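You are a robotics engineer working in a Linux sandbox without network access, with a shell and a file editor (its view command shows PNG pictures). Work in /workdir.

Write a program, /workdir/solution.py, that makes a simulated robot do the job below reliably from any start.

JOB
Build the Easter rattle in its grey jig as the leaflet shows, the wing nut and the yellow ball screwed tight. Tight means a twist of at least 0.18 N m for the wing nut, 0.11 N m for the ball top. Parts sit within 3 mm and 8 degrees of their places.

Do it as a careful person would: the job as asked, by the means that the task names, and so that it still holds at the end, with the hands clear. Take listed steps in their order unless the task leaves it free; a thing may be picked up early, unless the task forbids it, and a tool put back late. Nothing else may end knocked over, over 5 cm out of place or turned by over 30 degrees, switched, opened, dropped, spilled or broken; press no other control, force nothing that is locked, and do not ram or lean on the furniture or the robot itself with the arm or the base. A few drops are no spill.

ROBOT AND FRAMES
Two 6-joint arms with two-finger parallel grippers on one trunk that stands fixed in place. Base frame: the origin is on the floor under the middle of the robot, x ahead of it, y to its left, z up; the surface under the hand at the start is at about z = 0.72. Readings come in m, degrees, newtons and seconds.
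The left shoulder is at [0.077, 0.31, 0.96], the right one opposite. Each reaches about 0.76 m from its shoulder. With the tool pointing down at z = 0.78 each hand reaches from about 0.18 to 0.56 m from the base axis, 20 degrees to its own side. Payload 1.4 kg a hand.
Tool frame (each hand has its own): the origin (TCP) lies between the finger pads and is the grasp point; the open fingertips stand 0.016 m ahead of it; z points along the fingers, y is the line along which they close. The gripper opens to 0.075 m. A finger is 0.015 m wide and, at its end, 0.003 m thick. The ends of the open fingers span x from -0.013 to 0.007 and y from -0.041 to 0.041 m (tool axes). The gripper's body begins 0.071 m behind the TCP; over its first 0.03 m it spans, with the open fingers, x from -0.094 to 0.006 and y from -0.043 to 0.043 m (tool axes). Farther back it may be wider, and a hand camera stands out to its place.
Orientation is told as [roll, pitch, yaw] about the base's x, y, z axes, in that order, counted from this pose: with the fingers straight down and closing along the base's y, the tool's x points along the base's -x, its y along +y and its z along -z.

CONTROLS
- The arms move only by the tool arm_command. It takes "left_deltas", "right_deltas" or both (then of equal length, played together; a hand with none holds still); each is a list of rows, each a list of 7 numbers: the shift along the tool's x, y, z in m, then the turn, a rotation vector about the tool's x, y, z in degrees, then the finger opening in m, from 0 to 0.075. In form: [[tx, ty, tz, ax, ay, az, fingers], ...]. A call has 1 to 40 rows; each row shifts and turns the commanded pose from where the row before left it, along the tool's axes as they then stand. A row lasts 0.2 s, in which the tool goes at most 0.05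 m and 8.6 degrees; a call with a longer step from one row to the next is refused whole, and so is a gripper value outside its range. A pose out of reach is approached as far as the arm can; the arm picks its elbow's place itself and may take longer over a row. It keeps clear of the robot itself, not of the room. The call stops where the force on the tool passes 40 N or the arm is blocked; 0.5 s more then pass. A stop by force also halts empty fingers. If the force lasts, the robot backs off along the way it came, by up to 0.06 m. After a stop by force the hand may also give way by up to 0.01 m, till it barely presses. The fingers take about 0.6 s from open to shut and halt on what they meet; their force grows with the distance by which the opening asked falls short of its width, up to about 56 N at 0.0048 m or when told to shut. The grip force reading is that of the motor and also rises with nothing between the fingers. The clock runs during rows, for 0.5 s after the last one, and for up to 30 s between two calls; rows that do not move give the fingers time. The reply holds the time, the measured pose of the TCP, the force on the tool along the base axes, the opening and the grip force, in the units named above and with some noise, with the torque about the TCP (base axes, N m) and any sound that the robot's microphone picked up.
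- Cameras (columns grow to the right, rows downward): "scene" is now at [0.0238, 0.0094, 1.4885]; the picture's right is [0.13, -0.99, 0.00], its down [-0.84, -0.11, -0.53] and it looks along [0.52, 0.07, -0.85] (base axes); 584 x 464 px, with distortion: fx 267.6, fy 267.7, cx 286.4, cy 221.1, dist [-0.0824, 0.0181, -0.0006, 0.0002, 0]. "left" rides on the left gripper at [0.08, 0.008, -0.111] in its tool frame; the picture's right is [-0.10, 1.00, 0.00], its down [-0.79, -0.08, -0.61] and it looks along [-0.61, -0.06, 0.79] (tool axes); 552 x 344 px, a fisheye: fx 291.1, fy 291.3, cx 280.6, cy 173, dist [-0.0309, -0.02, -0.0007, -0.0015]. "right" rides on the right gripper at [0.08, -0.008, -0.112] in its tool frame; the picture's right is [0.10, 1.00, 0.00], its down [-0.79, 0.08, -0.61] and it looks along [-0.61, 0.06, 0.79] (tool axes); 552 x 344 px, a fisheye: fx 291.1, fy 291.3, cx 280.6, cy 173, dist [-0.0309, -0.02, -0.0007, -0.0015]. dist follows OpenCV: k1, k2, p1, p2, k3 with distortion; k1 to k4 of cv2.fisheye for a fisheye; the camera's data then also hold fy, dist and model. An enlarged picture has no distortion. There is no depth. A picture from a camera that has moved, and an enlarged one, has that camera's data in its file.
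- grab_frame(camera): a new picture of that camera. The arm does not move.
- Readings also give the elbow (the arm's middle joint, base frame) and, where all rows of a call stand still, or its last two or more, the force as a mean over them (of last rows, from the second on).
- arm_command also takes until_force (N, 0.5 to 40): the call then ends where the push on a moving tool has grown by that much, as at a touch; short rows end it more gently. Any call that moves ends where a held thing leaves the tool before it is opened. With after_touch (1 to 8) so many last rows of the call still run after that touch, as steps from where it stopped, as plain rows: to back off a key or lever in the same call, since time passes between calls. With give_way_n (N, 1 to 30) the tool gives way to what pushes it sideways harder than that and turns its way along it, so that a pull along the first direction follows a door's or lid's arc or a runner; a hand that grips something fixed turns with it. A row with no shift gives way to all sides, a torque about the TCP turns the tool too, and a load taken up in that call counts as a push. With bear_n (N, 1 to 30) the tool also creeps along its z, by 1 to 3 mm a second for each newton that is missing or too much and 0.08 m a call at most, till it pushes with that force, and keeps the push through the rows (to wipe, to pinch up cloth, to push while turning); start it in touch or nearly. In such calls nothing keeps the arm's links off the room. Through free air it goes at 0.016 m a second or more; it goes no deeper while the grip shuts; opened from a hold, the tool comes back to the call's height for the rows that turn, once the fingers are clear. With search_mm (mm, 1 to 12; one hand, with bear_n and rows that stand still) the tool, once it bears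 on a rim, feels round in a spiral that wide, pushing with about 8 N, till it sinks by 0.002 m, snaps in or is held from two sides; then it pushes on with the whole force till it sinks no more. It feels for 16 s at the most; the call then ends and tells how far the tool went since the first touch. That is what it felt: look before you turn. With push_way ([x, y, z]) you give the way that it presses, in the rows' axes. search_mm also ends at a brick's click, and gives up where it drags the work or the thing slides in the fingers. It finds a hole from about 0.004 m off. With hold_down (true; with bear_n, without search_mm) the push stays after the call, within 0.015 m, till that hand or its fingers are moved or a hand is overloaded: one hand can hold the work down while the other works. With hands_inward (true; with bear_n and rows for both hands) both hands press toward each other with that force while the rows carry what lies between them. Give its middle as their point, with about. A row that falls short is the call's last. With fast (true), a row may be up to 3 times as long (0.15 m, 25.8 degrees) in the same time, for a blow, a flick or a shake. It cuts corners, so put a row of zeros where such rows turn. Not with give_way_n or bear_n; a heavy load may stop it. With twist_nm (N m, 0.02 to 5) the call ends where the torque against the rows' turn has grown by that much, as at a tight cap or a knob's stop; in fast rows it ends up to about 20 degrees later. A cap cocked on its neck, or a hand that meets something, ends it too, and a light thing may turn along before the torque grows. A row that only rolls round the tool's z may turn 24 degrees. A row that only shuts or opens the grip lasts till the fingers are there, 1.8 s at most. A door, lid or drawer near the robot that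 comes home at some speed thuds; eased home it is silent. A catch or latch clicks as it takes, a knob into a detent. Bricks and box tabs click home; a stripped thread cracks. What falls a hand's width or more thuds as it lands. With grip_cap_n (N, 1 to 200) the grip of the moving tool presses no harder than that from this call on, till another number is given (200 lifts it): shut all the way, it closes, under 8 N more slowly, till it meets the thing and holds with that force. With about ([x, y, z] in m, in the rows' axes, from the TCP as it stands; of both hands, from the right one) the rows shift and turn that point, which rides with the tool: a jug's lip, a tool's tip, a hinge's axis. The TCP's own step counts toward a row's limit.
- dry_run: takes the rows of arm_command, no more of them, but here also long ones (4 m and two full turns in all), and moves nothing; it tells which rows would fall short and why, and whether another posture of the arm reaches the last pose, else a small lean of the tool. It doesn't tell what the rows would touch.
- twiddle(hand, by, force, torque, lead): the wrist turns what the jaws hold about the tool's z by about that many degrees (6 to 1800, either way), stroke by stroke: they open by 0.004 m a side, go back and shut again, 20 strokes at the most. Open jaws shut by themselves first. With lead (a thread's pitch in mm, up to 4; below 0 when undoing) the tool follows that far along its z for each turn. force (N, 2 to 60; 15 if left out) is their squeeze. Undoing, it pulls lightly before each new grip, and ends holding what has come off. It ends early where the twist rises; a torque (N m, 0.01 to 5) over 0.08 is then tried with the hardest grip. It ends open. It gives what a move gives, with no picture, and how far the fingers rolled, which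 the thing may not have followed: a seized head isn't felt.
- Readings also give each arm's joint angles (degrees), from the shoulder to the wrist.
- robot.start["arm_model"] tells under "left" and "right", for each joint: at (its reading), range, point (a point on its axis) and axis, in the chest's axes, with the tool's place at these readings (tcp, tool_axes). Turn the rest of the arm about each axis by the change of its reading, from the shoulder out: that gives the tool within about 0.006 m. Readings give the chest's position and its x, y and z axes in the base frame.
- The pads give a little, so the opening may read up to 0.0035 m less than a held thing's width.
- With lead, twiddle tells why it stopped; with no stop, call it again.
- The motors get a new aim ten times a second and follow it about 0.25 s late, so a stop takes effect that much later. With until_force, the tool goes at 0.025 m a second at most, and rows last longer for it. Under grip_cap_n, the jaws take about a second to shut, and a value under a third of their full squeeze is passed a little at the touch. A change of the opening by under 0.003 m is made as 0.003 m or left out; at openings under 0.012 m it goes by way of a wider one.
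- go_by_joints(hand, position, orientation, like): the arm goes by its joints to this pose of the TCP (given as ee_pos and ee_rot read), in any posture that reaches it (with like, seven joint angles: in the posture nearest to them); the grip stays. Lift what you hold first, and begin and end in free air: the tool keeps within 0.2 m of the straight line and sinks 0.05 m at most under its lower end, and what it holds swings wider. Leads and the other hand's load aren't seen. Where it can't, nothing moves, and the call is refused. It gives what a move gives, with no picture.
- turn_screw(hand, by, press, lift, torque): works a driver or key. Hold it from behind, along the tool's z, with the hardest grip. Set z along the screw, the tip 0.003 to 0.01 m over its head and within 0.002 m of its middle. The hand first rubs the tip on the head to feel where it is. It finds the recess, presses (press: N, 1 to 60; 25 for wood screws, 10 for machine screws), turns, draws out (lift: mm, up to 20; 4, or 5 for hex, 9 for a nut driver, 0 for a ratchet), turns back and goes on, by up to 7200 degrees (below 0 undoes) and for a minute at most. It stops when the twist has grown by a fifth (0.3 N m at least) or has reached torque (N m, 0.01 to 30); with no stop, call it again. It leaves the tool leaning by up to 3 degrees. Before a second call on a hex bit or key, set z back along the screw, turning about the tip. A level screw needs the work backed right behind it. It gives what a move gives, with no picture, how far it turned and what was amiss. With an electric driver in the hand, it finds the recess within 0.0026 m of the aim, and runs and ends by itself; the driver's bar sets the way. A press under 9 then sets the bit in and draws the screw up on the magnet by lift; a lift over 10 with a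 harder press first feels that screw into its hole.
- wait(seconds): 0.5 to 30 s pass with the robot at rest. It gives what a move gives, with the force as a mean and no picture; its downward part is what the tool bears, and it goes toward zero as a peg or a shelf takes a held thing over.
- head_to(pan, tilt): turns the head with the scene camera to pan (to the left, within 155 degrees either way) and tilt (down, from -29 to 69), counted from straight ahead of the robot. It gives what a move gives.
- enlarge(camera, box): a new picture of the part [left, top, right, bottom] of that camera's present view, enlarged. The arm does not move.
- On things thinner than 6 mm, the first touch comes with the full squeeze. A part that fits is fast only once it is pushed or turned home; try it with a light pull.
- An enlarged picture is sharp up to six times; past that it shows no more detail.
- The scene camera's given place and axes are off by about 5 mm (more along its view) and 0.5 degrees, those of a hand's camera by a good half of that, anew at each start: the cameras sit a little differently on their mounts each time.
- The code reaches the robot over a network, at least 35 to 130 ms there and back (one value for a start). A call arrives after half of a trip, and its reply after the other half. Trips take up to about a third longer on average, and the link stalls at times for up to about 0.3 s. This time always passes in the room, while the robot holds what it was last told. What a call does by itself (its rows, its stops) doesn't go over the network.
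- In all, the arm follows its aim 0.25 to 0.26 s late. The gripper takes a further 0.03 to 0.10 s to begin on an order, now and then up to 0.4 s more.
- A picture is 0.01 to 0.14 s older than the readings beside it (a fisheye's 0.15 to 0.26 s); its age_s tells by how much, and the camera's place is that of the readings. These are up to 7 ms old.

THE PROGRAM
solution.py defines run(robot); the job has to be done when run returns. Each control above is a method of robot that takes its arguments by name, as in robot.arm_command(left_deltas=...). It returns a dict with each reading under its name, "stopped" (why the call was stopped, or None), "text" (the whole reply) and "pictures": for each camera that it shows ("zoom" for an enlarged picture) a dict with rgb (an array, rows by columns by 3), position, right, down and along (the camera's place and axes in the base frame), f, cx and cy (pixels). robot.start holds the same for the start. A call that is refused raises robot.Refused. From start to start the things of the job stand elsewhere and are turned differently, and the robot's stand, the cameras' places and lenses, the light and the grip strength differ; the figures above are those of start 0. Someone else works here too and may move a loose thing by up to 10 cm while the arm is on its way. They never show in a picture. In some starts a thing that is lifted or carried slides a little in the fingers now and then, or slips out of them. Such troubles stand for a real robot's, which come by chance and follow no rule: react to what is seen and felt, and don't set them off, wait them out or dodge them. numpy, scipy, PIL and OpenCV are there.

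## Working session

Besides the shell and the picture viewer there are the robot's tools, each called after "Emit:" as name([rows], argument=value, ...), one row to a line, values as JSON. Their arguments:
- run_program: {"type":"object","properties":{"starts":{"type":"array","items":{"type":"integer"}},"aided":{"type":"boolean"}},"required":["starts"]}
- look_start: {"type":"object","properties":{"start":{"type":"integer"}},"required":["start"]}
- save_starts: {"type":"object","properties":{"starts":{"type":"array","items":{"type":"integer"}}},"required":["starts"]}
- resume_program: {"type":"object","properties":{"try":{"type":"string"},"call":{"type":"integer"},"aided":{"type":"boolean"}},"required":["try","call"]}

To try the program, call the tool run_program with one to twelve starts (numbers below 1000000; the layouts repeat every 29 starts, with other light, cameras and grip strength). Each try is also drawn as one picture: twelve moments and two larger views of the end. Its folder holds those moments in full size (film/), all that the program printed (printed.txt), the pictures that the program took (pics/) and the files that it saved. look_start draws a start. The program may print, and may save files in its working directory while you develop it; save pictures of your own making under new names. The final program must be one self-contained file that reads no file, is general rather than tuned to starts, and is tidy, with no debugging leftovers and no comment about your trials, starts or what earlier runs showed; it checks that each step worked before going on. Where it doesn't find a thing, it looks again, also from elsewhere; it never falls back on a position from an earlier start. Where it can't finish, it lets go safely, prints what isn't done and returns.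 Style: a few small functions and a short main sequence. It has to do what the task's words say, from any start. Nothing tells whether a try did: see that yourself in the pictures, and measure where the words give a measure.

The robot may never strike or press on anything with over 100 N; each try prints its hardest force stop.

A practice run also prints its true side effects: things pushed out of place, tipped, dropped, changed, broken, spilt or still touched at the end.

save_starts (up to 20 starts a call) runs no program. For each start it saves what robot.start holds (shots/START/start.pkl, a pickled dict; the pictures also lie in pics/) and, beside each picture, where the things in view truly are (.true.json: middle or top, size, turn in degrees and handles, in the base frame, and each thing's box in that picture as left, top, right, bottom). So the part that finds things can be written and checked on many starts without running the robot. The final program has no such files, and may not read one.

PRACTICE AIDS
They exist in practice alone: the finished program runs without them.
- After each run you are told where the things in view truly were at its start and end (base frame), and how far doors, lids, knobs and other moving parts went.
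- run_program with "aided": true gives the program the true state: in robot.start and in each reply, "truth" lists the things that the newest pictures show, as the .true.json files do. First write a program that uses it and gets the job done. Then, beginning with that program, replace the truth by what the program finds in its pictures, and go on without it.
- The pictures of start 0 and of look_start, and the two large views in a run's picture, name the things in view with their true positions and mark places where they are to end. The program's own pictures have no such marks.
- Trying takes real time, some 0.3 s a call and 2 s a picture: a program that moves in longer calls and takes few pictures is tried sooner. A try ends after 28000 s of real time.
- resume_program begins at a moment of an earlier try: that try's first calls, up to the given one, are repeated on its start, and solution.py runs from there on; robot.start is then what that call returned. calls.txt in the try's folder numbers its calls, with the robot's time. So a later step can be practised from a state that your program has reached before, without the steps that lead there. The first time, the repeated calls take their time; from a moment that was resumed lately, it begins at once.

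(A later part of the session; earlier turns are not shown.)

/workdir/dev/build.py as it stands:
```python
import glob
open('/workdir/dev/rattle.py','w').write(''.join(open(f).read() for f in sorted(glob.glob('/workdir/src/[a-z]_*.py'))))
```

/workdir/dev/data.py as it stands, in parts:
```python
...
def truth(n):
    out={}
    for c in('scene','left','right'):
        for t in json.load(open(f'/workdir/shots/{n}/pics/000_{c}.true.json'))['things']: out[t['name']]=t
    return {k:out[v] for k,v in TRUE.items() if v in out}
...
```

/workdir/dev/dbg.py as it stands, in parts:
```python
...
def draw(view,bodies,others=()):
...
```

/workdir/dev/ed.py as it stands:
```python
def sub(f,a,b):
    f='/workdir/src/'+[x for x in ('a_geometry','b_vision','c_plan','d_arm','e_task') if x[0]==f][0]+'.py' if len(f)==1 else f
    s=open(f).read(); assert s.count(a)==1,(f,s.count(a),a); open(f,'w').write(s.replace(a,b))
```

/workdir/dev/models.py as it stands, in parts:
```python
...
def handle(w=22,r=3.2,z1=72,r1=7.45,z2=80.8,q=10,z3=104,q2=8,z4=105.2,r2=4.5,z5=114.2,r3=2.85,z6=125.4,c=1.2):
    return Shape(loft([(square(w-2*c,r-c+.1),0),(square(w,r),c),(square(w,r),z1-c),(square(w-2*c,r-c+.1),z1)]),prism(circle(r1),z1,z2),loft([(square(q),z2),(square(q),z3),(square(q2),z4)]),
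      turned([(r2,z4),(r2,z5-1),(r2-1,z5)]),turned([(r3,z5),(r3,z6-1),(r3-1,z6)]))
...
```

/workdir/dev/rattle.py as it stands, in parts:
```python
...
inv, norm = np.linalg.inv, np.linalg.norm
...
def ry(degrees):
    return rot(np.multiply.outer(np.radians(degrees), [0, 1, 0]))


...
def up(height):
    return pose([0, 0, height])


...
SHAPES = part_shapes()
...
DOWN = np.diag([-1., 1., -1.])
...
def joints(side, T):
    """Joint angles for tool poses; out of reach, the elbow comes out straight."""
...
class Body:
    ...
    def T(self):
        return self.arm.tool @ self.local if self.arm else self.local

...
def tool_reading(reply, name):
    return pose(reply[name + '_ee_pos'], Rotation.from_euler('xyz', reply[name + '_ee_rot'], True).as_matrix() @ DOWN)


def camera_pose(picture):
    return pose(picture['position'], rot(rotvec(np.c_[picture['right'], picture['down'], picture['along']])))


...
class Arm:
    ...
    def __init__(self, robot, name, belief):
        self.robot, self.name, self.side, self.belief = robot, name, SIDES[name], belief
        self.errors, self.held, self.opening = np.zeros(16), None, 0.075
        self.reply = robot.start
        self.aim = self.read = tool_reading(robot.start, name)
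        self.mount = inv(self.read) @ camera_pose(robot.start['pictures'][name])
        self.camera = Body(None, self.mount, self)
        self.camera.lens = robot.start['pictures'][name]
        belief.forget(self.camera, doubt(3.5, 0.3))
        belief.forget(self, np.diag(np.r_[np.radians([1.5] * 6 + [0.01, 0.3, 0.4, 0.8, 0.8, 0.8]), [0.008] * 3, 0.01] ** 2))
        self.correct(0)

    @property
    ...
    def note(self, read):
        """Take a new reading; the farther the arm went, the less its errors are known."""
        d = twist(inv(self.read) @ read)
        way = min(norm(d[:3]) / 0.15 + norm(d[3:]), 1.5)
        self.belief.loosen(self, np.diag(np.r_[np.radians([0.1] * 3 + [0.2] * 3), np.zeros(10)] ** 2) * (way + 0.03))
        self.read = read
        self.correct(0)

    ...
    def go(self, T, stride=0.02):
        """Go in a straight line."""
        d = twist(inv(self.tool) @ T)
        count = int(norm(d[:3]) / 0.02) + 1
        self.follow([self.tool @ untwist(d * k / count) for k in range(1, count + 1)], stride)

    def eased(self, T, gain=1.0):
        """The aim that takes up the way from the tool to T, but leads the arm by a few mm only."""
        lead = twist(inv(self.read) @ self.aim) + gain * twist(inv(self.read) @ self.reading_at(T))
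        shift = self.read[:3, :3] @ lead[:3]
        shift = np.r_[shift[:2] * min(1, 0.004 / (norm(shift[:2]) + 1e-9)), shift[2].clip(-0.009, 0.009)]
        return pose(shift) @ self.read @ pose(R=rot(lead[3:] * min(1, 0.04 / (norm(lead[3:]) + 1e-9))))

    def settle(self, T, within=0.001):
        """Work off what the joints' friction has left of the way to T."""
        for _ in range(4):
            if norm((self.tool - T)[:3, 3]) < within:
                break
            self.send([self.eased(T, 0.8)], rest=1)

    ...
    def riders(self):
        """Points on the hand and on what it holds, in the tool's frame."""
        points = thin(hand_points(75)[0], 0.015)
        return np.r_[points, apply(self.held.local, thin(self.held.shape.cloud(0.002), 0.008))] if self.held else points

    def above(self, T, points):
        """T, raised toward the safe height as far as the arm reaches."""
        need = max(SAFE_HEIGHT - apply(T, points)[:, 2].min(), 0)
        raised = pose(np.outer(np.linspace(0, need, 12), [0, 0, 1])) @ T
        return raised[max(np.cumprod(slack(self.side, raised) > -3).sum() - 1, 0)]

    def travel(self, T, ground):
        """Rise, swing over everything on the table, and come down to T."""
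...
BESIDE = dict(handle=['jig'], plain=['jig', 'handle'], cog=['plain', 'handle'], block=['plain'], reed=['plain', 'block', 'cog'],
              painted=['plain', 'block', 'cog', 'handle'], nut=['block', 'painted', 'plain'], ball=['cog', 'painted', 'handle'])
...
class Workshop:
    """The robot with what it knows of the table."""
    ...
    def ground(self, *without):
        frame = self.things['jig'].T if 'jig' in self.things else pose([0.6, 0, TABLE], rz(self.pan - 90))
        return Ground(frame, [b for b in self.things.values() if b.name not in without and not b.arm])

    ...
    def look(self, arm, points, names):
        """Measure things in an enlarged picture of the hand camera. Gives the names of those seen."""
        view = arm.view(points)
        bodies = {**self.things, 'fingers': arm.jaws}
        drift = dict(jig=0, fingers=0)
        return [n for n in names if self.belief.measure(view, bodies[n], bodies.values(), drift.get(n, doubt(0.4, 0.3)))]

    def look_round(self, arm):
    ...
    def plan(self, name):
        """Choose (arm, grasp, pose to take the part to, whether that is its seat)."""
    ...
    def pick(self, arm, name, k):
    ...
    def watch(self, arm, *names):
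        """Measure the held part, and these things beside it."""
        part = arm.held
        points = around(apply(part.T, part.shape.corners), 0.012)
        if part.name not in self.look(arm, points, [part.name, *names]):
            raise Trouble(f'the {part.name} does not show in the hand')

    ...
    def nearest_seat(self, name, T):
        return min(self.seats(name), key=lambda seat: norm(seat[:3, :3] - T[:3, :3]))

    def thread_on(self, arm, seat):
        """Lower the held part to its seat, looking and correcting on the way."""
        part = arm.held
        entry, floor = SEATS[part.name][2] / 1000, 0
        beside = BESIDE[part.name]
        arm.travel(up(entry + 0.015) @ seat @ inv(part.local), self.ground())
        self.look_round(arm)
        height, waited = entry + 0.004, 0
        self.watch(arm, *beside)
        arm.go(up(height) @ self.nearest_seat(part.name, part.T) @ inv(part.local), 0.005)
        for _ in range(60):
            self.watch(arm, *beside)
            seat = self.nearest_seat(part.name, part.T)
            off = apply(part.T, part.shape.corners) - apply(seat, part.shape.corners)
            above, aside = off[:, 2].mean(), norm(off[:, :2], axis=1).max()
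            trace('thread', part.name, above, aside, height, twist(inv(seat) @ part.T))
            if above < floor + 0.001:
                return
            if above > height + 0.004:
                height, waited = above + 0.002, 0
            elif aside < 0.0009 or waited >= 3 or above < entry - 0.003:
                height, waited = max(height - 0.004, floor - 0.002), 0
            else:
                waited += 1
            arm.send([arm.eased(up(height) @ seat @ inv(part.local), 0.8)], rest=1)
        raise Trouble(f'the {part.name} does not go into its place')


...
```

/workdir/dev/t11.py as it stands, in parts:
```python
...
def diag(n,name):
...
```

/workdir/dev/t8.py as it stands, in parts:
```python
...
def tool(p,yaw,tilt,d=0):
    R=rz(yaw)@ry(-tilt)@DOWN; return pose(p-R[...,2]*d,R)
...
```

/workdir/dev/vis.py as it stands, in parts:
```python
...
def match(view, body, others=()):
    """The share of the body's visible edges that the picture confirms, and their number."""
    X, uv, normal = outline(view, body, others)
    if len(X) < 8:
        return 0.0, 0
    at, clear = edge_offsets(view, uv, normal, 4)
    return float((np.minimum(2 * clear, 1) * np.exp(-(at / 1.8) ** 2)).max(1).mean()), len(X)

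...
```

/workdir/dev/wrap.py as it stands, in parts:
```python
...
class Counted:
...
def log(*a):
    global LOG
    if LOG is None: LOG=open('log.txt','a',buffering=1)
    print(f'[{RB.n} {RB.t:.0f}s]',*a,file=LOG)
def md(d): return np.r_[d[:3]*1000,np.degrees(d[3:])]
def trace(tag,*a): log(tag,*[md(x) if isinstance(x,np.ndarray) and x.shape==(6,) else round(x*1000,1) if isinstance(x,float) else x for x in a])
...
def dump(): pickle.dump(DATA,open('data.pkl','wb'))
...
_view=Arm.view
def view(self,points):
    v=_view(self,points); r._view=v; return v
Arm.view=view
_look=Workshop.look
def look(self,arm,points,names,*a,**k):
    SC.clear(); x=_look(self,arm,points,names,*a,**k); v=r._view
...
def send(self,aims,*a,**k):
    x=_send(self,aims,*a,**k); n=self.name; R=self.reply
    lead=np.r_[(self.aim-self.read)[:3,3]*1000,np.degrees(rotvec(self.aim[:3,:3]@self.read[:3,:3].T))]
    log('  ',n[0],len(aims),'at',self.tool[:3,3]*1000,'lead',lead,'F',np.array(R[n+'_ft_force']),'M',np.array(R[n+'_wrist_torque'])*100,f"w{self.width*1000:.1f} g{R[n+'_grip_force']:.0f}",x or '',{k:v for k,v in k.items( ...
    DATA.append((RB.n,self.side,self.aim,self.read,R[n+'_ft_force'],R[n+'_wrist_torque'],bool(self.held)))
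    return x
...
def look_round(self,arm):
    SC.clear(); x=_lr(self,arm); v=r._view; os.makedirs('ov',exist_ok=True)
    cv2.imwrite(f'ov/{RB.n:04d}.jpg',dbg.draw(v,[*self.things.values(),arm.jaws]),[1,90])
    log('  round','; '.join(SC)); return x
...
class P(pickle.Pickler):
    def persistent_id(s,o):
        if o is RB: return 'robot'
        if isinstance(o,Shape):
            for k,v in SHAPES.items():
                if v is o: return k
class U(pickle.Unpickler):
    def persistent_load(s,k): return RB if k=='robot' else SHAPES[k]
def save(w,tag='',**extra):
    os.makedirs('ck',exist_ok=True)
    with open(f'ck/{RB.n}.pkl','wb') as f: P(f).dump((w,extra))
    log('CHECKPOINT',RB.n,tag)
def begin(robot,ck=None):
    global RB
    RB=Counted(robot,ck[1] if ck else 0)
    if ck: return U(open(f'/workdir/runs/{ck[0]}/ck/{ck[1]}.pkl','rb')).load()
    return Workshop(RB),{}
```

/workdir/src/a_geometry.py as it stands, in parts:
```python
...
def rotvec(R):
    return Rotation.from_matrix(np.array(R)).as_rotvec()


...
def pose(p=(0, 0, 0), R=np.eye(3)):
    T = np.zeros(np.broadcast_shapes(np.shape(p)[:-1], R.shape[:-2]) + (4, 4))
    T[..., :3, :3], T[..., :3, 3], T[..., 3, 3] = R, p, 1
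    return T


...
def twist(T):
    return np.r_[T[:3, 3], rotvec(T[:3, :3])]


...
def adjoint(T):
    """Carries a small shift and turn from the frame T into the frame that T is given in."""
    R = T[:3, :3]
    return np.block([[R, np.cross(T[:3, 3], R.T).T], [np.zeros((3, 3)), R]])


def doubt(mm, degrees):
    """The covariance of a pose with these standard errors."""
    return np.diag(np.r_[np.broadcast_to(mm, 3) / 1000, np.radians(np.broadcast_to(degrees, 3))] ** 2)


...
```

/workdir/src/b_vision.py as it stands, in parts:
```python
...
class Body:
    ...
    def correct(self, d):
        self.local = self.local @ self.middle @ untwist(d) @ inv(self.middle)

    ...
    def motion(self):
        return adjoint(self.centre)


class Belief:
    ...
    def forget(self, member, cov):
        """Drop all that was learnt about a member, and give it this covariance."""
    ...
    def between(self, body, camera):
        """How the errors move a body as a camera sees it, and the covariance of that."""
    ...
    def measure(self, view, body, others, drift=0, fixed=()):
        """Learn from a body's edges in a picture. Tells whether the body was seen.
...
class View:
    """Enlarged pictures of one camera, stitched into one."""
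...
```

```bash
cd /workdir/runs/011_start7; cat > /workdir/dev/lv.py <<'EOF'
"""compact log view: lv.py dir from to [mode]"""
import sys,re,glob
d=glob.glob(f'/workdir/runs/{sys.argv[1]}*')[0]; a,b=int(sys.argv[2]),int(sys.argv[3]); mode=sys.argv[4] if len(sys.argv)>4 else 'alt'
for l in open(d+'/log.txt'):
    m=re.match(r'\[(\d+) (\d+)s\] (.*)',l)
    if not m:
        if 'File' in l or 'Trouble' in l or 'Error' in l: print(l.rstrip()[:150])
        continue
    n=int(m[1]); t=m[3]
    if not a<=n<=b: continue
    kind='a' if re.match(r'\s+[lr] \d',t) else 'l' if re.match(r'\s+(look|round)',t) else 'e' if t.startswith(('==','CHECK')) else 't'
    if kind in mode or kind=='e': print(n,re.sub(r'\[ +','[',re.sub(r' +',' ',t)).strip()[:230])
EOF
python /workdir/dev/lv.py 011 0 345; python /workdir/dev/lv.py 011 346 999 t
```

```text
312 == thread_on right
313 r 6 at [394.2 -200.3 915.5] lead [0.9 0.6 3.6 0.1 -0.4 0. ] F [0.4 0.6 -1.4] M [-2. 0. -2.] w2.2 g57
314 r 20 at [491.3 30.1 885.7] lead [-1.7 -0.7 -7.5 -0.5 0.6 0.1] F [1.1 0.7 0.1] M [-9. -4. -4.] w2.2 g56
315 r 1 at [501.6 39.3 886.1] lead [4.8 0.6 -7.6 -0.2 -1. 0.5] F [2.4 0.5 4.1] M [-20. 9. -2.] w2.2 g57
316 round fingers 0.50 0.1/0.1; reed 0.72 0.4/0.2; jig 0.68 26.5/2.0; painted 0.66 1.7/0.2; rest 0.64 0.3/0.0; nut 0.46 0.7/0.2
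317 look f654 reed 0.64 1.2/0.3; plain 0.74 0.9/0.5; block 0.84 1.5/0.7; cog 0.58 0.9/0.4
318 r 1 at [506. 39.4 861.8] lead [1.3 0.5 5.8 0.2 -0.4 0. ] F [3.3 0.2 0.4] M [-1. -2. 0.] w2.2 g57
319 look f658 reed 0.67 0.4/0.3; plain 0.79 0.7/0.2; block 0.87 0.5/0.2; cog 0.68 0.6/0.2
319 thread reed 23.6 1.5 30.0 [0.9 -1. 23.6 -0.6 -0.1 0.1]
320 r 1 at [507.4 40.6 867.5] lead [0.7 0.1 2.8 0.2 -0.3 -0.1] F [3. 2.1 -0.2] M [3. 3. -1.] w2.2 g57
321 look f656 reed 0.71 0.4/0.1; plain 0.77 0.7/0.2; block 0.81 0.6/0.1; cog 0.65 0.3/0.1
321 thread reed 30.2 1.5 30.0 [0.6 1.3 30.2 0.2 0.1 0.1]
322 r 1 at [507.3 40.3 867. ] lead [0.2 0.6 3.2 0.2 -0.2 -0.2] F [3.4 2.5 0. ] M [4. 1. 1.] w2.2 g57
323 look f656 reed 0.71 0.4/0.3; plain 0.76 0.3/0.1; block 0.85 0.3/0.1; cog 0.64 0.2/0.0
323 thread reed 30.2 1.4 30.0 [0.9 0.8 30.2 0.1 0.2 0.2]
324 r 1 at [506.4 39.9 866.7] lead [0.4 1.7 3.3 0.2 -0.5 0.1] F [-0.7 0.4 0. ] M [3. -1. 3.] w2.2 g57
325 look f653 reed 0.71 0.4/0.3; plain 0.78 0.5/0.1; block 0.86 0.3/0.0; cog 0.62 0.2/0.1
325 thread reed 30.3 1.6 30.0 [1.4 -0.1 30.3 -0.4 0.3 -0.3]
326 r 1 at [507.7 42.3 866.8] lead [-0.6 0.5 -0.2 0.1 -0.1 -0. ] F [-10. -5.3 0. ] M [-2. -3. 2.] w2.2 g57
327 look f651 reed 0.76 0.3/0.1; plain 0.75 1.6/0.2; block 0.83 1.0/0.1; cog 0.66 0.7/0.0
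327 thread reed 29.2 0.9 26.0 [-0.8 0.1 29.2 0.2 0.1 0.1]
328 r 1 at [506. 41.5 857.5] lead [0.2 0.6 2.4 0.1 -0.2 -0. ] F [4. 2.7 0.4] M [-2. 4. -1.] w2.2 g57
329 look f650 reed 0.68 0.2/0.2; plain 0.77 1.4/0.1; block 0.87 1.0/0.1; cog 0.68 0.4/0.1
329 thread reed 21.5 1.1 22.0 [-0.9 -0.3 21.5 0.1 0. -0.1]
330 r 1 at [505.7 41.2 854.3] lead [1. 0.7 3.7 0.2 -0.2 0.1] F [-1.2 -0.4 0.3] M [1. 0. 1.] w2.2 g57
331 look f650 reed 0.67 0.5/0.1; plain 0.80 0.3/0.1; block 0.87 0.9/0.2; cog 0.72 0.2/0.2
331 thread reed 17.4 1.6 18.0 [-1.3 -0.5 17.4 0.1 -0. -0.3]
332 r 1 at [506.4 41.3 856.5] lead [0.8 -0.1 -1.2 0.2 0.1 -0. ] F [-2.8 -0.8 0. ] M [-1. -1. -5.] w2.2 g57
333 look f650 reed 0.62 0.7/0.3; plain 0.80 0.8/0.1; block 0.87 0.8/0.1; cog 0.70 0.3/0.1
333 thread reed 19.4 2.3 14.0 [-2.3 0.1 19.4 0.1 0.1 -0.2]
334 r 1 at [506.4 40.6 856.8] lead [0.4 -0.7 0.3 0.1 0.2 0.1] F [0.5 1.1 -0.2] M [1. -6. -5.] w2.2 g57
335 look f651 reed 0.61 0.8/0.2; plain 0.80 0.5/0.0; block 0.87 0.4/0.1; cog 0.68 0.2/0.1
335 thread reed 19.0 2.6 21.4 [-2.6 0.1 19. -0. 0.2 -0.3]
336 r 1 at [506.3 40.3 855. ] lead [0.2 -2.1 0.7 -0. 0.1 0.2] F [1.9 1.3 -0.1] M [-4. -1. -4.] w2.2 g57
337 look f653 reed 0.60 0.6/0.2; plain 0.80 0.6/0.1; block 0.87 0.6/0.1; cog 0.71 0.3/0.1
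337 thread reed 17.4 3.1 17.4 [-3.1 -0. 17.4 0. 0.5 -0.2]
338 r 1 at [506.2 39.9 853.4] lead [0.3 -3.2 -0.8 -0.1 -0.1 -0.3] F [11.1 7.4 0.7] M [-11. 5. -9.] w2.2 g57
339 look f651 reed 0.62 0.6/0.3; plain 0.76 1.3/0.3; block 0.80 1.2/0.2; cog 0.69 0.6/0.3
339 thread reed 15.7 3.7 13.4 [-3.6 -0.7 15.7 -0.4 0.3 0.2]
340 r 1 at [505.7 40.2 847.6] lead [0.8 -3.9 0.8 -0.6 0. -0.3] F [2.8 2.5 -0.6] M [-3. -1. -2.] w2.2 g57
341 look f654 reed 0.58 0.3/0.3; plain 0.71 1.0/0.2; block 0.82 1.1/0.3; cog 0.69 0.3/0.1
341 thread reed 8.1 4.2 9.4 [-3.9 -0.9 8.1 0.2 0.6 0.4]
342 r 1 at [505.7 40.5 848. ] lead [0.9 -4.1 -2.4 -0.8 0. -0.7] F [-2.2 -0.5 0. ] M [11. -6. -1.] w2.2 g57
343 look f651 reed 0.61 0.4/0.2; plain 0.78 0.2/0.0; block 0.85 0.1/0.0; cog 0.70 0.1/0.1
343 thread reed 9.4 4.5 5.4 [-4.3 -0.9 9.4 0.3 0.5 0.4]
344 r 1 at [506.2 40.5 844.8] lead [0.5 -4. -5.5 -1.1 0.3 -0.4] F [-3.1 -1.3 0.1] M [2. 4. 1.] w2.2 g57
345 look f651 reed 0.62 0.2/0.2; plain 0.75 0.4/0.0; block 0.84 0.3/0.1; cog 0.68 0.3/0.2
345 thread reed 6.6 4.6 1.4 [-4.6 -0.2 6.6 0.3 0.6 -0.2]
347 thread reed 5.6 4.8 8.6 [-4.8 -0.2 5.6 -0.1 0.1 -0.2]
349 thread reed 4.5 5.1 4.6 [-5.1 -0.5 4.5 0.1 0.2 0.1]
351 thread reed 0.5 5.3 0.6 [-5.2 -0.7 0.5 0.3 0.2 0.3]
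351 == release right 1
353 CHECKPOINT 353 done reed
353 == plan painted
353 == pick left painted 1405
369 CHECKPOINT 369 picked painted
369 == thread_on left
376 thread painted 22.5 2.5 26.0 [-0.6 -2.2 23.1 -0.6 0.4 -0.1]
378 thread painted 24.1 2.4 26.0 [0.8 -1.6 24.3 -0.4 0.1 -0.2]
380 thread painted 24.7 1.7 26.0 [-0.5 -1.3 24.8 -0.5 0.1 -0.1]
382 thread painted 25.9 0.8 26.0 [-0.5 -0.1 25.8 0.2 -0.1 0.2]
384 thread painted 24.7 0.7 22.0 [-0.3 -0.5 24.6 0.2 -0.1 0.2]
386 thread painted 22.1 1.4 18.0 [0.7 1.1 22. 0.3 -0.1 -0.2]
388 thread painted 20.5 0.3 24.1 [0.2 -0.2 20.7 -0.1 0.1 0.1]
390 thread painted 20.4 0.4 20.1 [0.2 -0.3 20.6 -0.1 0.1 0.1]
392 thread painted 19.0 0.6 16.1 [-0.2 -0.3 18.8 -0.2 -0.1 -0.1]
394 thread painted 13.8 0.6 12.1 [-0.6 0. 14. 0. 0.1 -0. ]
396 thread painted 11.9 1.7 8.1 [-0.8 1. 11.6 0.3 -0.2 0.2]
398 thread painted 3.5 1.0 4.1 [-0.8 -0.4 3.5 0.2 -0. 0.1]
400 thread painted 1.8 0.9 0.1 [-0.8 -0.4 2. -0.2 0.1 0.1]
402 thread painted 0.3 0.5 -2.0 [-0.5 -0.1 0.4 -0.2 0.1 0.1]
402 == release left 1
404 CHECKPOINT 404 done painted
```

```bash
cd /workdir/dev; cat > t12.py <<'EOF'
import pickle,sys,glob
from rattle import *
np.set_printoptions(precision=2,suppress=True,linewidth=200,floatmode='fixed')
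D=pickle.load(open(glob.glob(f'/workdir/runs/{sys.argv[1]}*')[0]+'/data.pkl','rb'))
prev={}
for n,s,aim,read,F,M,held in D:
    qa,qr=np.degrees(joints(s,aim)),np.degrees(joints(s,read))
    if s in prev and int(sys.argv[2])<=n<=int(sys.argv[3]): print(n,'q',qr.round().astype(int),'dcmd',qa-prev[s][0],'lead',qa-qr)
    prev[s]=(qa,qr)
EOF
python t12.py 011 313 404
```

```text
314 q [ 31  73  17  78  62 -51] dcmd [ 24.77  58.89 -85.59  24.48   4.71  19.47] lead [ 0.08 -0.08  1.81 -0.92  0.14 -0.01]
315 q [ 31  65  33  64  61 -50] dcmd [  0.01  -6.84  14.41 -14.20   0.00   0.00] lead [-0.02  1.08 -0.43 -1.00  0.51 -0.86]
318 q [ 31  63  38  59  61 -50] dcmd [-0.04 -3.41  3.95 -3.15 -0.36  0.60] lead [-0.01 -0.03 -1.17  0.77  0.02 -0.04]
320 q [ 31  63  37  60  62 -50] dcmd [ 0.08 -0.46  0.23 -0.26  0.23  0.15] lead [-0.04 -0.38  0.17 -0.18 -0.02  0.10]
322 q [ 31  63  37  59  62 -50] dcmd [ 0.10 -0.13  0.27 -0.11  0.04  0.22] lead [ 0.04 -0.36  0.04 -0.07  0.05  0.24]
324 q [ 31  63  37  60  62 -50] dcmd [ 0.14  0.12 -0.25  0.17  0.20  0.27] lead [ 0.18 -0.40  0.13 -0.29  0.17  0.02]
326 q [ 32  63  36  60  62 -50] dcmd [ 0.21  0.13  0.49 -0.67  0.32 -0.20] lead [ 0.09 -0.51  1.08 -0.76  0.04  0.12]
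328 q [ 32  63  39  57  62 -50] dcmd [-0.06 -0.01  1.30 -1.13 -0.01  0.00] lead [ 0.04 -0.09 -0.33  0.22  0.02  0.04]
330 q [ 32  63  41  56  62 -50] dcmd [-0.10  0.14  0.35 -0.32 -0.08 -0.20] lead [-0.02  0.30 -1.36  0.90 -0.10 -0.15]
332 q [ 32  63  40  57  62 -51] dcmd [-0.15  0.22  0.18 -0.15 -0.19 -0.39] lead [-0.11  0.25 -0.17 -0.09 -0.22 -0.03]
334 q [ 32  63  40  57  62 -51] dcmd [-0.17 -0.03 -0.35  0.68 -0.09 -0.33] lead [-0.16  0.34 -0.73  0.61 -0.28 -0.23]
336 q [ 31  63  40  57  62 -51] dcmd [-0.15 -0.21  0.65 -0.16 -0.02 -0.45] lead [-0.23 -0.00 -0.18  0.52 -0.17 -0.45]
338 q [ 31  64  38  59  62 -52] dcmd [-0.09  0.13  0.35 -0.07  0.20 -0.39] lead [-0.24 -0.91  1.92 -1.04  0.18 -0.01]
340 q [ 31  63  42  55  62 -52] dcmd [ 0.04 -0.51  2.09 -1.77  0.43  0.06] lead [-0.25 -0.11 -0.13  0.61  0.44 -0.10]
342 q [ 31  63  41  56  62 -52] dcmd [ 0.09  0.62 -0.86  0.45  0.42  0.36] lead [-0.18 -0.09  0.51 -0.09  0.79  0.26]
344 q [ 31  63  42  55  62 -51] dcmd [ 0.07  0.59  0.18 -0.57  0.32  0.36] lead [-0.14  0.59 -0.19  0.39  0.82 -0.02]
346 q [ 32  65  38  58  63 -51] dcmd [ 0.10  0.98 -2.42  1.96  0.26 -0.16] lead [-0.13 -0.17  0.84 -0.17  0.89 -0.23]
348 q [ 32  65  39  58  62 -51] dcmd [ 0.05  0.14 -0.10 -0.00  0.06 -0.13] lead [-0.10  0.08  0.29  0.12  0.98 -0.09]
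350 q [ 32  65  39  57  62 -51] dcmd [ 0.05  0.33  0.03 -0.26  0.13  0.07] lead [-0.01  0.37 -0.43  0.66  1.23  0.10]
352 q [ 32  65  39  58  63 -51] dcmd [0.00 0.00 0.00 0.00 0.00 0.00] lead [ 0.02  0.08  0.11 -0.04  1.05 -0.01]
353 q [ 32  66  29  66  63 -51] dcmd [-0.02  0.97 -8.99  7.88 -1.05  0.01] lead [-0.11 -0.28  0.80 -0.59 -0.19  0.11]
354 q [ 32  70  23  75  63 -51] dcmd [  0.11   5.68 -11.56  12.14   0.19  -0.11] lead [ 0.00  1.95 -4.53  2.18  0.01 -0.06]
355 q [-48   7  99  75  91   3] dcmd [-80.07 -64.80  81.13  -2.56  28.49  54.35] lead [-0.04 -0.19  0.08 -0.08 -0.01  0.10]
356 q [-48   7  99  75  91   3] dcmd [0.00 0.00 0.00 0.00 0.00 0.00] lead [-0.04 -0.19  0.08 -0.08 -0.01  0.10]
358 q [-30  27  89  65  86  52] dcmd [ 29.06  22.69 -14.07  -5.80  -3.95  49.22] lead [ 0.03  0.31 -0.31 -0.15 -0.15  0.08]
359 q [-30  35 100  46  86  52] dcmd [ -0.01   7.47  11.51 -19.05   0.01  -0.00] lead [-0.19  0.06  0.38 -0.51 -0.15 -0.03]
361 q [-30  38 102  42  87  51] dcmd [ 0.07  2.88  1.42 -4.39  0.91 -0.34] lead [ 0.02  0.15  0.25 -0.42  0.24 -0.04]
363 q [-30  40 103  37  87  51] dcmd [-0.08  2.45  1.05 -3.61  0.24 -0.02] lead [-0.06  0.49 -0.23  0.06  0.07 -0.07]
365 q [-30  42 104  35  87  51] dcmd [-0.04  2.08  0.23 -2.24  0.13  0.03] lead [-0.07  0.44 -0.40  0.15  0.30 -0.01]
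366 q [-30  42 103  35  88  51] dcmd [-0.05  0.46 -0.31 -0.01  0.24  0.01] lead [-0.09  0.34 -0.39  0.24  0.05  0.04]
367 q [-31  42 103  35  88  51] dcmd [0.00 0.00 0.00 0.00 0.00 0.00] lead [-0.07  0.24 -0.26  0.07  0.07  0.06]
368 q [-31  38 102  41  88  51] dcmd [ 0.07 -4.89 -1.14  6.08 -0.07 -0.06] lead [ 0.02 -0.40 -0.43  0.43 -0.02  0.03]
370 q [-30  27  89  65  88  51] dcmd [  0.03 -10.54 -13.12  24.29   0.13   0.04] lead [-0.03 -0.27 -0.55  0.28  0.13  0.02]
371 q [ 23  51  49  75  87 113] dcmd [ 53.23  24.26 -40.94   9.97  -0.96  61.69] lead [-0.27  0.70 -1.39  0.75 -0.07  0.00]
372 q [ 23  51  54  71  87 113] dcmd [-0.00 -0.35  4.92 -4.56 -0.00 -0.00] lead [-0.16  0.20 -0.72  0.18 -0.01  0.04]
375 q [ 23  51  56  68  87 113] dcmd [ 0.09 -0.47  3.50 -3.15 -0.28  0.30] lead [-0.19 -0.32 -0.04 -0.14 -0.18  0.02]
377 q [ 23  51  56  68  87 113] dcmd [-0.08 -0.23 -0.11 -0.18 -0.14 -0.02] lead [-0.19 -0.40 -0.20 -0.12 -0.13  0.04]
379 q [ 23  51  56  68  87 113] dcmd [-0.07 -0.30  0.24 -0.22  0.05  0.09] lead [-0.15 -0.60  0.01 -0.41 -0.07  0.15]
381 q [ 23  50  57  67  87 113] dcmd [ 0.03 -0.30  0.35 -0.42  0.07  0.09] lead [-0.08 -0.42 -0.30 -0.02 -0.07  0.02]
383 q [ 23  50  57  67  87 113] dcmd [ 0.04  0.31  0.13 -0.25  0.01 -0.14] lead [-0.09 -0.12 -0.49  0.07 -0.07 -0.16]
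385 q [ 23  51  57  67  87 113] dcmd [ 0.01  0.43  0.43 -0.65 -0.00 -0.15] lead [-0.11 -0.17  0.27 -0.37 -0.08  0.05]
387 q [ 23  51  58  66  87 113] dcmd [-0.03 -0.04 -0.31  0.62 -0.01  0.13] lead [-0.16  0.01 -0.78  0.48 -0.10 -0.21]
389 q [ 23  51  58  66  87 113] dcmd [-0.04 -0.12  0.33 -0.26 -0.06 -0.15] lead [-0.20 -0.10 -0.47  0.24 -0.16 -0.36]
391 q [ 23  51  58  66  86 113] dcmd [-0.05 -0.01  0.84 -0.89 -0.06 -0.14] lead [-0.14 -0.22  0.15 -0.36  0.04 -0.20]
393 q [ 23  51  59  65  87 113] dcmd [ 0.06  0.08  1.07 -1.23  0.14  0.10] lead [-0.08 -0.29  0.38 -0.52 -0.17 -0.08]
395 q [ 23  51  59  64  87 113] dcmd [ 0.01  0.16  0.78 -0.93 -0.09  0.05] lead [-0.03 -0.18  0.59 -0.53 -0.06 -0.04]
397 q [ 23  51  61  62  87 113] dcmd [ 0.13  0.42  0.61 -0.71  0.07  0.00] lead [-0.03  0.33 -0.83  0.57 -0.05 -0.15]
399 q [ 23  52  60  63  87 113] dcmd [ 0.04  0.43 -0.17 -0.08 -0.05 -0.03] lead [ 0.00 -0.06  0.15 -0.25 -0.04 -0.15]
401 q [ 23  52  60  63  87 113] dcmd [ 0.05 -0.01  0.76 -0.91 -0.02 -0.05] lead [ 0.06 -0.21  0.85 -0.98 -0.06 -0.19]
403 q [ 23  51  61  62  86 113] dcmd [0.00 0.00 0.00 0.00 0.00 0.00] lead [ 0.02  0.02 -0.13 -0.13  0.12 -0.25]
404 q [ 23  51  57  67  86 113] dcmd [-0.02 -0.85 -5.18  6.33 -0.12  0.25] lead [ 0.03  0.05 -0.96  0.66  0.02  0.06]
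```

```bash
cd /workdir/dev; cat > ck.py <<'EOF'
import wrap,glob,sys,pickle
from wrap import *
class R0: start=None; Refused=Exception
def load(run,n):
    wrap.RB=Counted(R0()); wrap.LOG=open('/dev/null','w')
    return U(open(glob.glob(f'/workdir/runs/{run}*')[0]+f'/ck/{n}.pkl','rb')).load()
def cks(run): return sorted(int(f.split('/')[-1][:-4]) for f in glob.glob(f'/workdir/runs/{run}*/ck/*.pkl'))
if __name__=='__main__':
  for run in sys.argv[1:]:
    for n in cks(run):
        w,x=load(run,n)
        for a in w.arms.values():
            if abs(a.read[1,3])<0.45: print(n,a.name[0],'tool-read',np.r_[(a.tool-a.read)[:3,3]*1000,np.degrees(rotvec(a.tool[:3,:3]@a.read[:3,:3].T))],'off',np.degrees(a.errors[:6]),'give',np.degrees(a.errors[7:11]),'base',a.errors[12:15]*1000,round(np.degrees(a.errors[15]),1),'cam',md(twist(inv(a.mount)@a.camera.local)),'jig',w.things['jig'].T[:3,3]*1000)
EOF
python ck.py 010 011
```

```text
31 l tool-read [-3.9 17.4 -5.6  2.5  2.3 -0.2] off [-0.  -0.2  0.4  1.9 -0.3  0. ] give [ 0.   0.2 -0.  -0. ] base [6.3 6.9 3.6] -0.1 cam [-0.3  1.1  5.2 -0.2  0.2 -0.3] jig [506.4 127.8 720.2]
68 l tool-read [-7.9 13.5 -3.6  0.9  3.  -0.2] off [-0.5 -1.  -0.3  2.5 -0.6 -0.6] give [ 0.1  0.1  0.1 -0.1] base [3.  5.6 1.5] -0.0 cam [-0.2  1.1  4.9 -0.3  0.2 -0.2] jig [506.6 127.8 720.2]
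82 l tool-read [-9.9  6.1 -3.4 -0.8  2.8 -0.5] off [-0.5 -0.9 -0.3  2.4 -0.6 -0.8] give [ 0.1  0.1  0.1 -0.1] base [2.6 5.5 1.7] 0.0 cam [-0.3  1.1  5.  -0.2  0.2 -0.3] jig [506.7 127.8 720.2]
123 l tool-read [-7.5 14.8 -3.1  0.9  2.6 -0.3] off [-0.7 -1.  -0.4  3.4 -0.6 -1. ] give [ 0.1  0.   0.3 -0. ] base [ 1.1  4.7 -3.7] 0.1 cam [-0.3  1.1  4.9 -0.2  0.2 -0.3] jig [505.4 127.7 720.1]
136 l tool-read [-6.2 16.6 -2.8  1.7  2.6 -0. ] off [-0.6 -0.8  0.1  3.2 -0.6 -0.6] give [ 0.1 -0.1  0.4  0.1] base [ 1.   5.6 -3.8] 0.1 cam [-0.4  1.   5.  -0.3  0.2 -0.3] jig [505.2 128.3 720. ]
183 l tool-read [-10.   13.   -1.8   0.6   3.1  -0.6] off [-0.3  0.5 -1.   3.6 -0.9 -0.8] give [ 0.  -0.1  0.7 -0.1] base [-0.3  7.6 -1.2] 0.1 cam [-0.5  1.2  5.  -0.2  0.3 -0.3] jig [504.8 128.1 720.4]
198 l tool-read [-9.9  8.4 -4.7 -0.2  3.1 -0.9] off [-0.4 -0.5 -0.5  3.1 -1.2 -0.9] give [ 0.1 -0.   0.7 -0.1] base [-0.3  6.7 -0.6] 0.1 cam [-0.6  1.2  5.  -0.2  0.3 -0.3] jig [504.8 128.1 720.4]
293 l tool-read [-7.3 16.1 -4.1  1.6  2.1 -0.3] off [-0.4 -1.4 -0.9  3.6 -0.1 -1.1] give [ 0.1 -0.1  0.9  0.4] base [-0.7  5.7 -3.7] 0.1 cam [-0.6  1.2  5.  -0.2  0.3 -0.3] jig [505.4 127.3 720.2]
312 r tool-read [-5.2  5.1  5.7  1.5 -2.3  2.5] off [ 0.9 -1.1  1.9 -0.3 -1.4 -1.6] give [-0.3  0.  -0.2 -0.1] base [-0.9 -3.9 -6.8] 0.1 cam [-0.9 -1.6  2.3 -0.2  0.2 -0.1] jig [505.4 127.2 720.2]
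353 r tool-read [-8.1  7.2  2.4  1.4 -1.2  3. ] off [ 0.8 -2.5  0.2 -1.  -1.2 -2.2] give [ 0.1  0.2 -0.3 -0.2] base [-4.1 -1.9 -2.7] -0.0 cam [-0.8 -1.8  2.3 -0.3  0.2 -0.1] jig [505.3 127.2 720.2]
369 l tool-read [-8.4  2.9  2.1 -2.1  1.4 -0.1] off [-0.5 -1.2 -0.6  3.3 -1.1 -0.8] give [ 0.1 -0.1  1.   0.5] base [-0.8  5.5 -3.9] 0.1 cam [-0.5  1.2  5.  -0.2  0.3 -0.3] jig [505.3 127.2 720.2]
404 l tool-read [-8.8 13.9 -1.3  0.3  2.6 -0.2] off [-0.7 -1.4 -0.5  3.2 -0.8 -1. ] give [ 0.1 -0.1  0.9  0.5] base [-0.6  5.5 -4.1] 0.1 cam [-0.5  1.2  5.  -0.2  0.3 -0.3] jig [505.3 127.2 720.2]
```

```bash
cd /workdir/dev; cat >> ck.py <<'EOF'
import json
def pic(run,n):
    d=glob.glob(f'/workdir/runs/{run}*')[0]+'/pics/'; f=glob.glob(d+f'{n:03d}_zoom.json')[0]
    p=json.load(open(f)); p['rgb']=cv2.imread(f[:-4]+'png')[...,::-1].copy(); return p
EOF
ls ../runs/011*/pics | head -4; cat > t13.py <<'EOF'
from ck import *
w,x=load('010',312); a=w.arms[-1]; p=pic('011',316)
a.note(camera_pose(p)@inv(a.mount)); v=View([p],a.camera)
T0=a.tool.copy(); J0=w.things['jig'].T.copy(); C0=a.camera.T.copy()
A,S=w.belief.between(w.things['jig'],a.camera); print('sd',md(np.sqrt(np.diag(S))))
i0=dbg.draw(v,[*w.things.values(),a.jaws])
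w.belief.measure(v,w.things['jig'],[*w.things.values(),a.jaws],fixed=[w.things[n] for n in w.done]); print(SC,md(r._last[1]))
print(md(twist(inv(T0)@a.tool)),md(twist(inv(J0)@w.things['jig'].T)),md(twist(inv(C0)@a.camera.T)),np.degrees(joints(-1,a.read)))
cv2.imwrite('/tmp/a.png',np.hstack([i0,dbg.draw(v,[*w.things.values(),a.jaws])]))
EOF
python t13.py
```

```text
347_zoom.json
347_zoom.png
352_zoom.json
352_zoom.pngTraceback (most recent call last):
  File "/workdir/dev/t13.py", line 2, in <module>
    w,x=load('010',312); a=w.arms[-1]; p=pic('011',316)
                                         ~~~^^^^^^^^^^^
  File "/workdir/dev/ck.py", line 16, in pic
    d=glob.glob(f'/workdir/runs/{run}*')[0]+'/pics/'; f=glob.glob(d+f'{n:03d}_zoom.json')[0]
                                                        ~~~~~~~~~~~~~~~~~~~~~~~~~~~~~~~~~^^^
IndexError: list index out of range
```

```bash
cd /workdir/dev; df -h /workdir | tail -1; du -sh ../runs/01*; ls ../runs/011*/pics | tr '\n' ' ' | cut -c1-400; echo; ls ../runs/010*/pics | grep png | sort -n| tr '\n' ' ' | cut -c1-200; sed -i "s/pic('011',316)/pic('010',316)/" t13.py; python t13.py
```

```text
/dev/vda        252G  1.9G   80G   3% /
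100M	../runs/010_start7
26M	../runs/011_start7
347_zoom.json 347_zoom.png 352_zoom.json 352_zoom.png 353_zoom.json 353_zoom.png 355_zoom.json 355_zoom.png 357_zoom.json 357_zoom.png 359_zoom.json 359_zoom.png 361_zoom.json 361_zoom.png 363_zoom.json 363_zoom.png 365_zoom.json 365_zoom.png 367_zoom.json 367_zoom.png 369_zoom.json 369_zoom.png 371_zoom.json 371_zoom.png 373_zoom.json 373_zoom.png 376_zoom.json 376_zoom.png 378_zoom.json 378_zoom

000_left.png 000_right.png 000_scene.png 009_zoom.png 010_zoom.png 011_zoom.png 012_zoom.png 013_zoom.png 014_zoom.png 015_zoom.png 016_zoom.png 017_zoom.png 018_zoom.png 024_zoom.png 026_zoom.png 028Traceback (most recent call last):
  File "/workdir/dev/t13.py", line 2, in <module>
    w,x=load('010',312); a=w.arms[-1]; p=pic('010',316)
                                         ~~~^^^^^^^^^^^
  File "/workdir/dev/ck.py", line 16, in pic
    d=glob.glob(f'/workdir/runs/{run}*')[0]+'/pics/'; f=glob.glob(d+f'{n:03d}_zoom.json')[0]
                                                        ~~~~~~~~~~~~~~~~~~~~~~~~~~~~~~~~~^^^
IndexError: list index out of range
```

```bash
cd /workdir/dev; python - <<'EOF'
from ed import sub
sub('/workdir/dev/ck.py',"f=glob.glob(d+f'{n:03d}_zoom.json')[0]","ov=sorted(int(x[-8:-4]) for x in glob.glob(d+'../ov/*.jpg')); f=sorted(glob.glob(d+'*_zoom.json'),key=lambda f:int(f.split('/')[-1].split('_')[0]))[-len(ov):][ov.index(n)]")
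EOF
python t13.py
```

```text
sd [ 3.8  5.4 10.4  1.   0.7  0.3]
['jig 0.69 26.7/2.0'] [-5.5  4.6 25.7  1.5  1.3 -0.3]
[16.8  0.7 19.  -1.6  1.4  1.1] [-0. -0. -0. -0.  0.  0.] [  0.5 -21.9   4.9   1.3   0.7   1.9] [ 31.3  66.4  31.6  64.5  61.2 -50.6]
```

View /tmp/a.png

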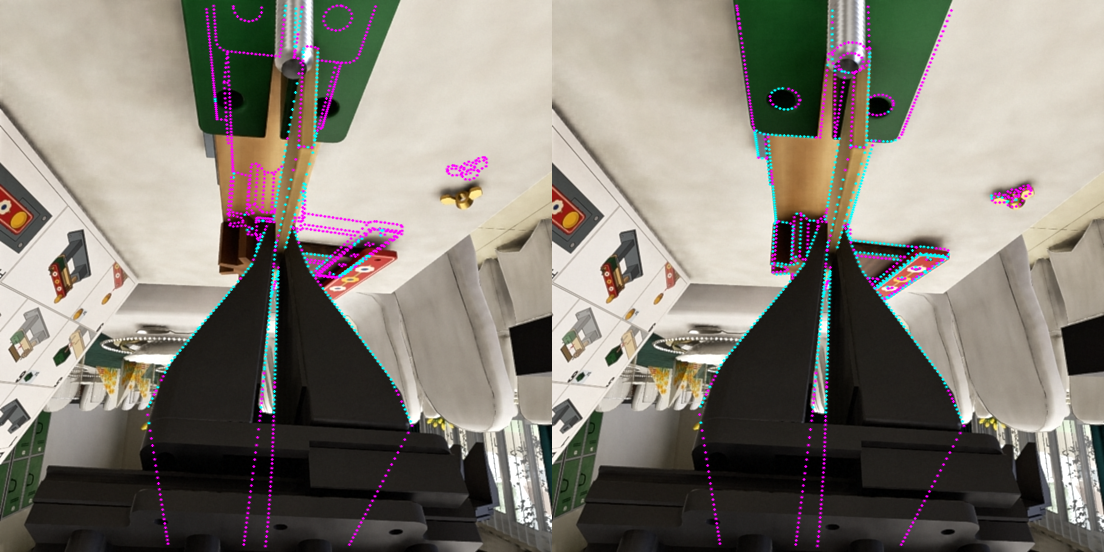

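```bash
cd /workdir
cd dev; python - <<'EOF'
from ed import sub
sub('d',"""        belief.forget(self, np.diag(np.r_[np.radians([1.5] * 6 + [0.01, 0.3, 0.4, 0.8, 0.8, 0.8]), [0.008] * 3, 0.01] ** 2))
        self.correct(0)
""","""        belief.forget(self, self.first_doubt())
        self.aim = self.read = tool_reading(robot.start, name)
        self.correct(0)

    def first_doubt(self):
        \"\"\"The joints may be off by degrees, yet over the table the fingertips are off by millimetres only.\"\"\"
        information = np.diag(np.r_[np.radians([1, 1, 1.3, 2, 2, 2, 0.01, 0.2, 0.3, 0.8, 0.8, 0.8]), [0.003] * 3, 0.005] ** -2)
        for x, y in ((0.35, 0), (0.35, 0.4), (0.52, 0.2)):
            self.read = pose([x, y * self.side, 0.8], ry(-25) @ DOWN)
            self.correct(0)
            shift = (adjoint(pose(-self.read[:3, 3])) @ self.motion())[:3]
            information += shift.T @ shift / 0.01 ** 2
        return inv(information)
""")
sub('d',"""        self.aim = self.read = tool_reading(robot.start, name)
        self.mount = inv(self.read) @""","""        self.mount = inv(tool_reading(robot.start, name)) @""")
sub('e',"""        drift = dict(jig=0, fingers=0)
        return [n for n in names if self.belief.measure(view, bodies[n], bodies.values(), drift.get(n, doubt(0.4, 0.3)))]
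""","""        drift = lambda b: 0 if b.name in ('jig', 'fingers') else doubt(0.05, 0.2) if b.arm else doubt(0.3, 0.3)
        return [n for n in names if self.belief.measure(view, bodies[n], bodies.values(), drift(bodies[n]))]
""")
sub('e',"""        arm.travel(up(entry + 0.015) @ seat @ inv(part.local), self.ground())
        self.look_round(arm)
""","""        arm.travel(arm.above(up(entry) @ seat @ inv(part.local), arm.riders()), self.ground())
        self.look_round(arm)
        arm.go(up(entry + 0.012) @ self.nearest_seat(part.name, seat) @ inv(part.local))
""")
sub('/workdir/dev/wrap.py',"""    v=_view(self,points); r._view=v; return v""","""    v=_view(self,points); r._view=v
    os.makedirs('lk',exist_ok=True)
    with open(f'lk/{RB.n}.pkl','wb') as f: P(f).dump((W,self.side,cv2.imencode('.jpg',v.rgb,[1,96])[1].tobytes(),v.f,v.c))
    return v""")
sub('/workdir/dev/wrap.py',"""        if isinstance(o,Shape):""","""        if isinstance(o,np.ndarray) and o.dtype==np.uint8 and o.ndim==3: return o.shape
        if isinstance(o,Shape):""")
sub('/workdir/dev/wrap.py',"return RB if k=='robot' else SHAPES[k]","return RB if k=='robot' else np.zeros(k,np.uint8) if isinstance(k,tuple) else SHAPES[k]")
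sub('/workdir/dev/wrap.py',"""    global RB
    RB=Counted(robot,ck[1] if ck else 0)
    if ck: return U(open(f'/workdir/runs/{ck[0]}/ck/{ck[1]}.pkl','rb')).load()
    return Workshop(RB),{}""","""    global RB,W
    RB=Counted(robot,ck[1] if ck else 0)
    W,x=U(open(f'/workdir/runs/{ck[0]}/ck/{ck[1]}.pkl','rb')).load() if ck else (Workshop(RB),{})
    return W,x""")
s=open('ck.py').read(); s=s[:s.index('import json')]+'''def lk(run,n):
    """state before look n, the arm, and the view"""
    wrap.RB=Counted(R0()); wrap.LOG=open('/dev/null','w')
    w,side,jpg,f,c=U(open(glob.glob(f'/workdir/runs/{run}*')[0]+f'/lk/{n}.pkl','rb')).load()
    a=w.arms[side]; return w,a,View([dict(rgb=cv2.imdecode(np.frombuffer(jpg,np.uint8),1),f=f,cx=c[0],cy=c[1])],a.camera)
'''; open('ck.py','w').write(s)
EOF
python build.py
cat > ../solution.py <<'EOF'
import sys
sys.path.insert(0,'/workdir/dev')
from wrap import *
import wrap
def run(robot):
    w,x=begin(robot,('011_start7',404))
    try:
        name='nut'
        arm,k,T,seat=w.plan(name)
        w.pick(arm,name,k); save(w,'picked '+name,side=arm.side,T=T)
        part=arm.held; entry=0.014
        arm.travel(arm.above(up(entry) @ T @ inv(part.local), arm.riders()), w.ground())
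        w.look_round(arm)
        for h in (0.026,0.018,0.018,0.017,0.016):
            G=up(h)@w.nearest_seat(name,T)@inv(part.local)
            if h>0.0175: arm.go(G)
            arm.settle(G,0.0006)
            w.watch(arm,*BESIDE[name]); trace('hover',twist(inv(w.nearest_seat(name,T))@part.T))
        save(w,'hover',side=arm.side,T=T)
        for h in (0.014,0.012,0.010,0.008):
            arm.send([arm.eased(up(h)@w.nearest_seat(name,T)@inv(part.local),0.8)],rest=1)
            w.watch(arm,*BESIDE[name]); trace('down',h,twist(inv(w.nearest_seat(name,T))@part.T))
        log(wrap.RB.truth.get('wing nut'))
        save(w,'on',side=arm.side,T=T)
    except Exception: log(traceback.format_exc())
    dump()
EOF
```

```text
(no output)
```

Emit:
resume_program(try="011_start7", call=404, aided=true)

```text
start 7: the program ran to its end; ended at 467 s after 53 calls; force stops 0; side effects: rattle nut is still touched; picture: runs/012_start7/film.png
truly, at the start (base frame, m): rattle handle middle [0.405, -0.107, 0.789], turned -97.0 degrees; plain cheek middle [0.54, 0.39, 0.756], turned 27.0 degrees; cog wheel middle [0.379, -0.002, 0.732], turned 46.0 degrees; slotted end block middle [0.483, 0.271, 0.733], turned 2.0 degrees; wooden reed middle [0.402, -0.202, 0.753], turned -97.0 degrees; painted cheek middle [0.387, 0.42, 0.738], turned -99.0 degrees; wing nut middle [0.338, 0.211, 0.727], turned 41.0 degrees; ball top middle [0.586, -0.09, 0.734], turned 65.0 degrees; rattle parts block middle [0.377, -0.164, 0.735], turned -97.0 degrees; cheek rest middle [0.431, 0.413, 0.727], turned -99.0 degrees
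truly, at the end (base frame, m): plain cheek middle [0.515, 0.041, 0.827], turned -90.0 degrees; slotted end block middle [0.515, -0.029, 0.821], turned -90.0 degrees; painted cheek middle [0.515, 0.041, 0.837], turned -90.0 degrees; wing nut middle [0.517, -0.045, 0.863], turned 119.0 degrees; ball top middle [0.586, -0.09, 0.734], turned 65.0 degrees; rattle parts block middle [0.377, -0.162, 0.735], turned -97.0 degrees; candelabrum leaflet middle [0.781, -0.14, 0.853], turned 90.0 degrees; rooster body middle [0.437, -0.545, 0.746], turned -90.0 degrees; axle block middle [0.44, -0.69, 0.741], turned -90.0 degrees; cart wheel middle [0.56, -0.47, 0.769], turned -90.0 degrees; cart wheel middle [0.56, -0.535, 0.769], turned -90.0 degrees; linchpin middle [0.56, -0.595, 0.746], turned -90.0 degrees; wheel parts block middle [0.56, -0.585, 0.731], turned -90.0 degrees; linchpin middle [0.56, -0.645, 0.746], turned -90.0 degrees
```

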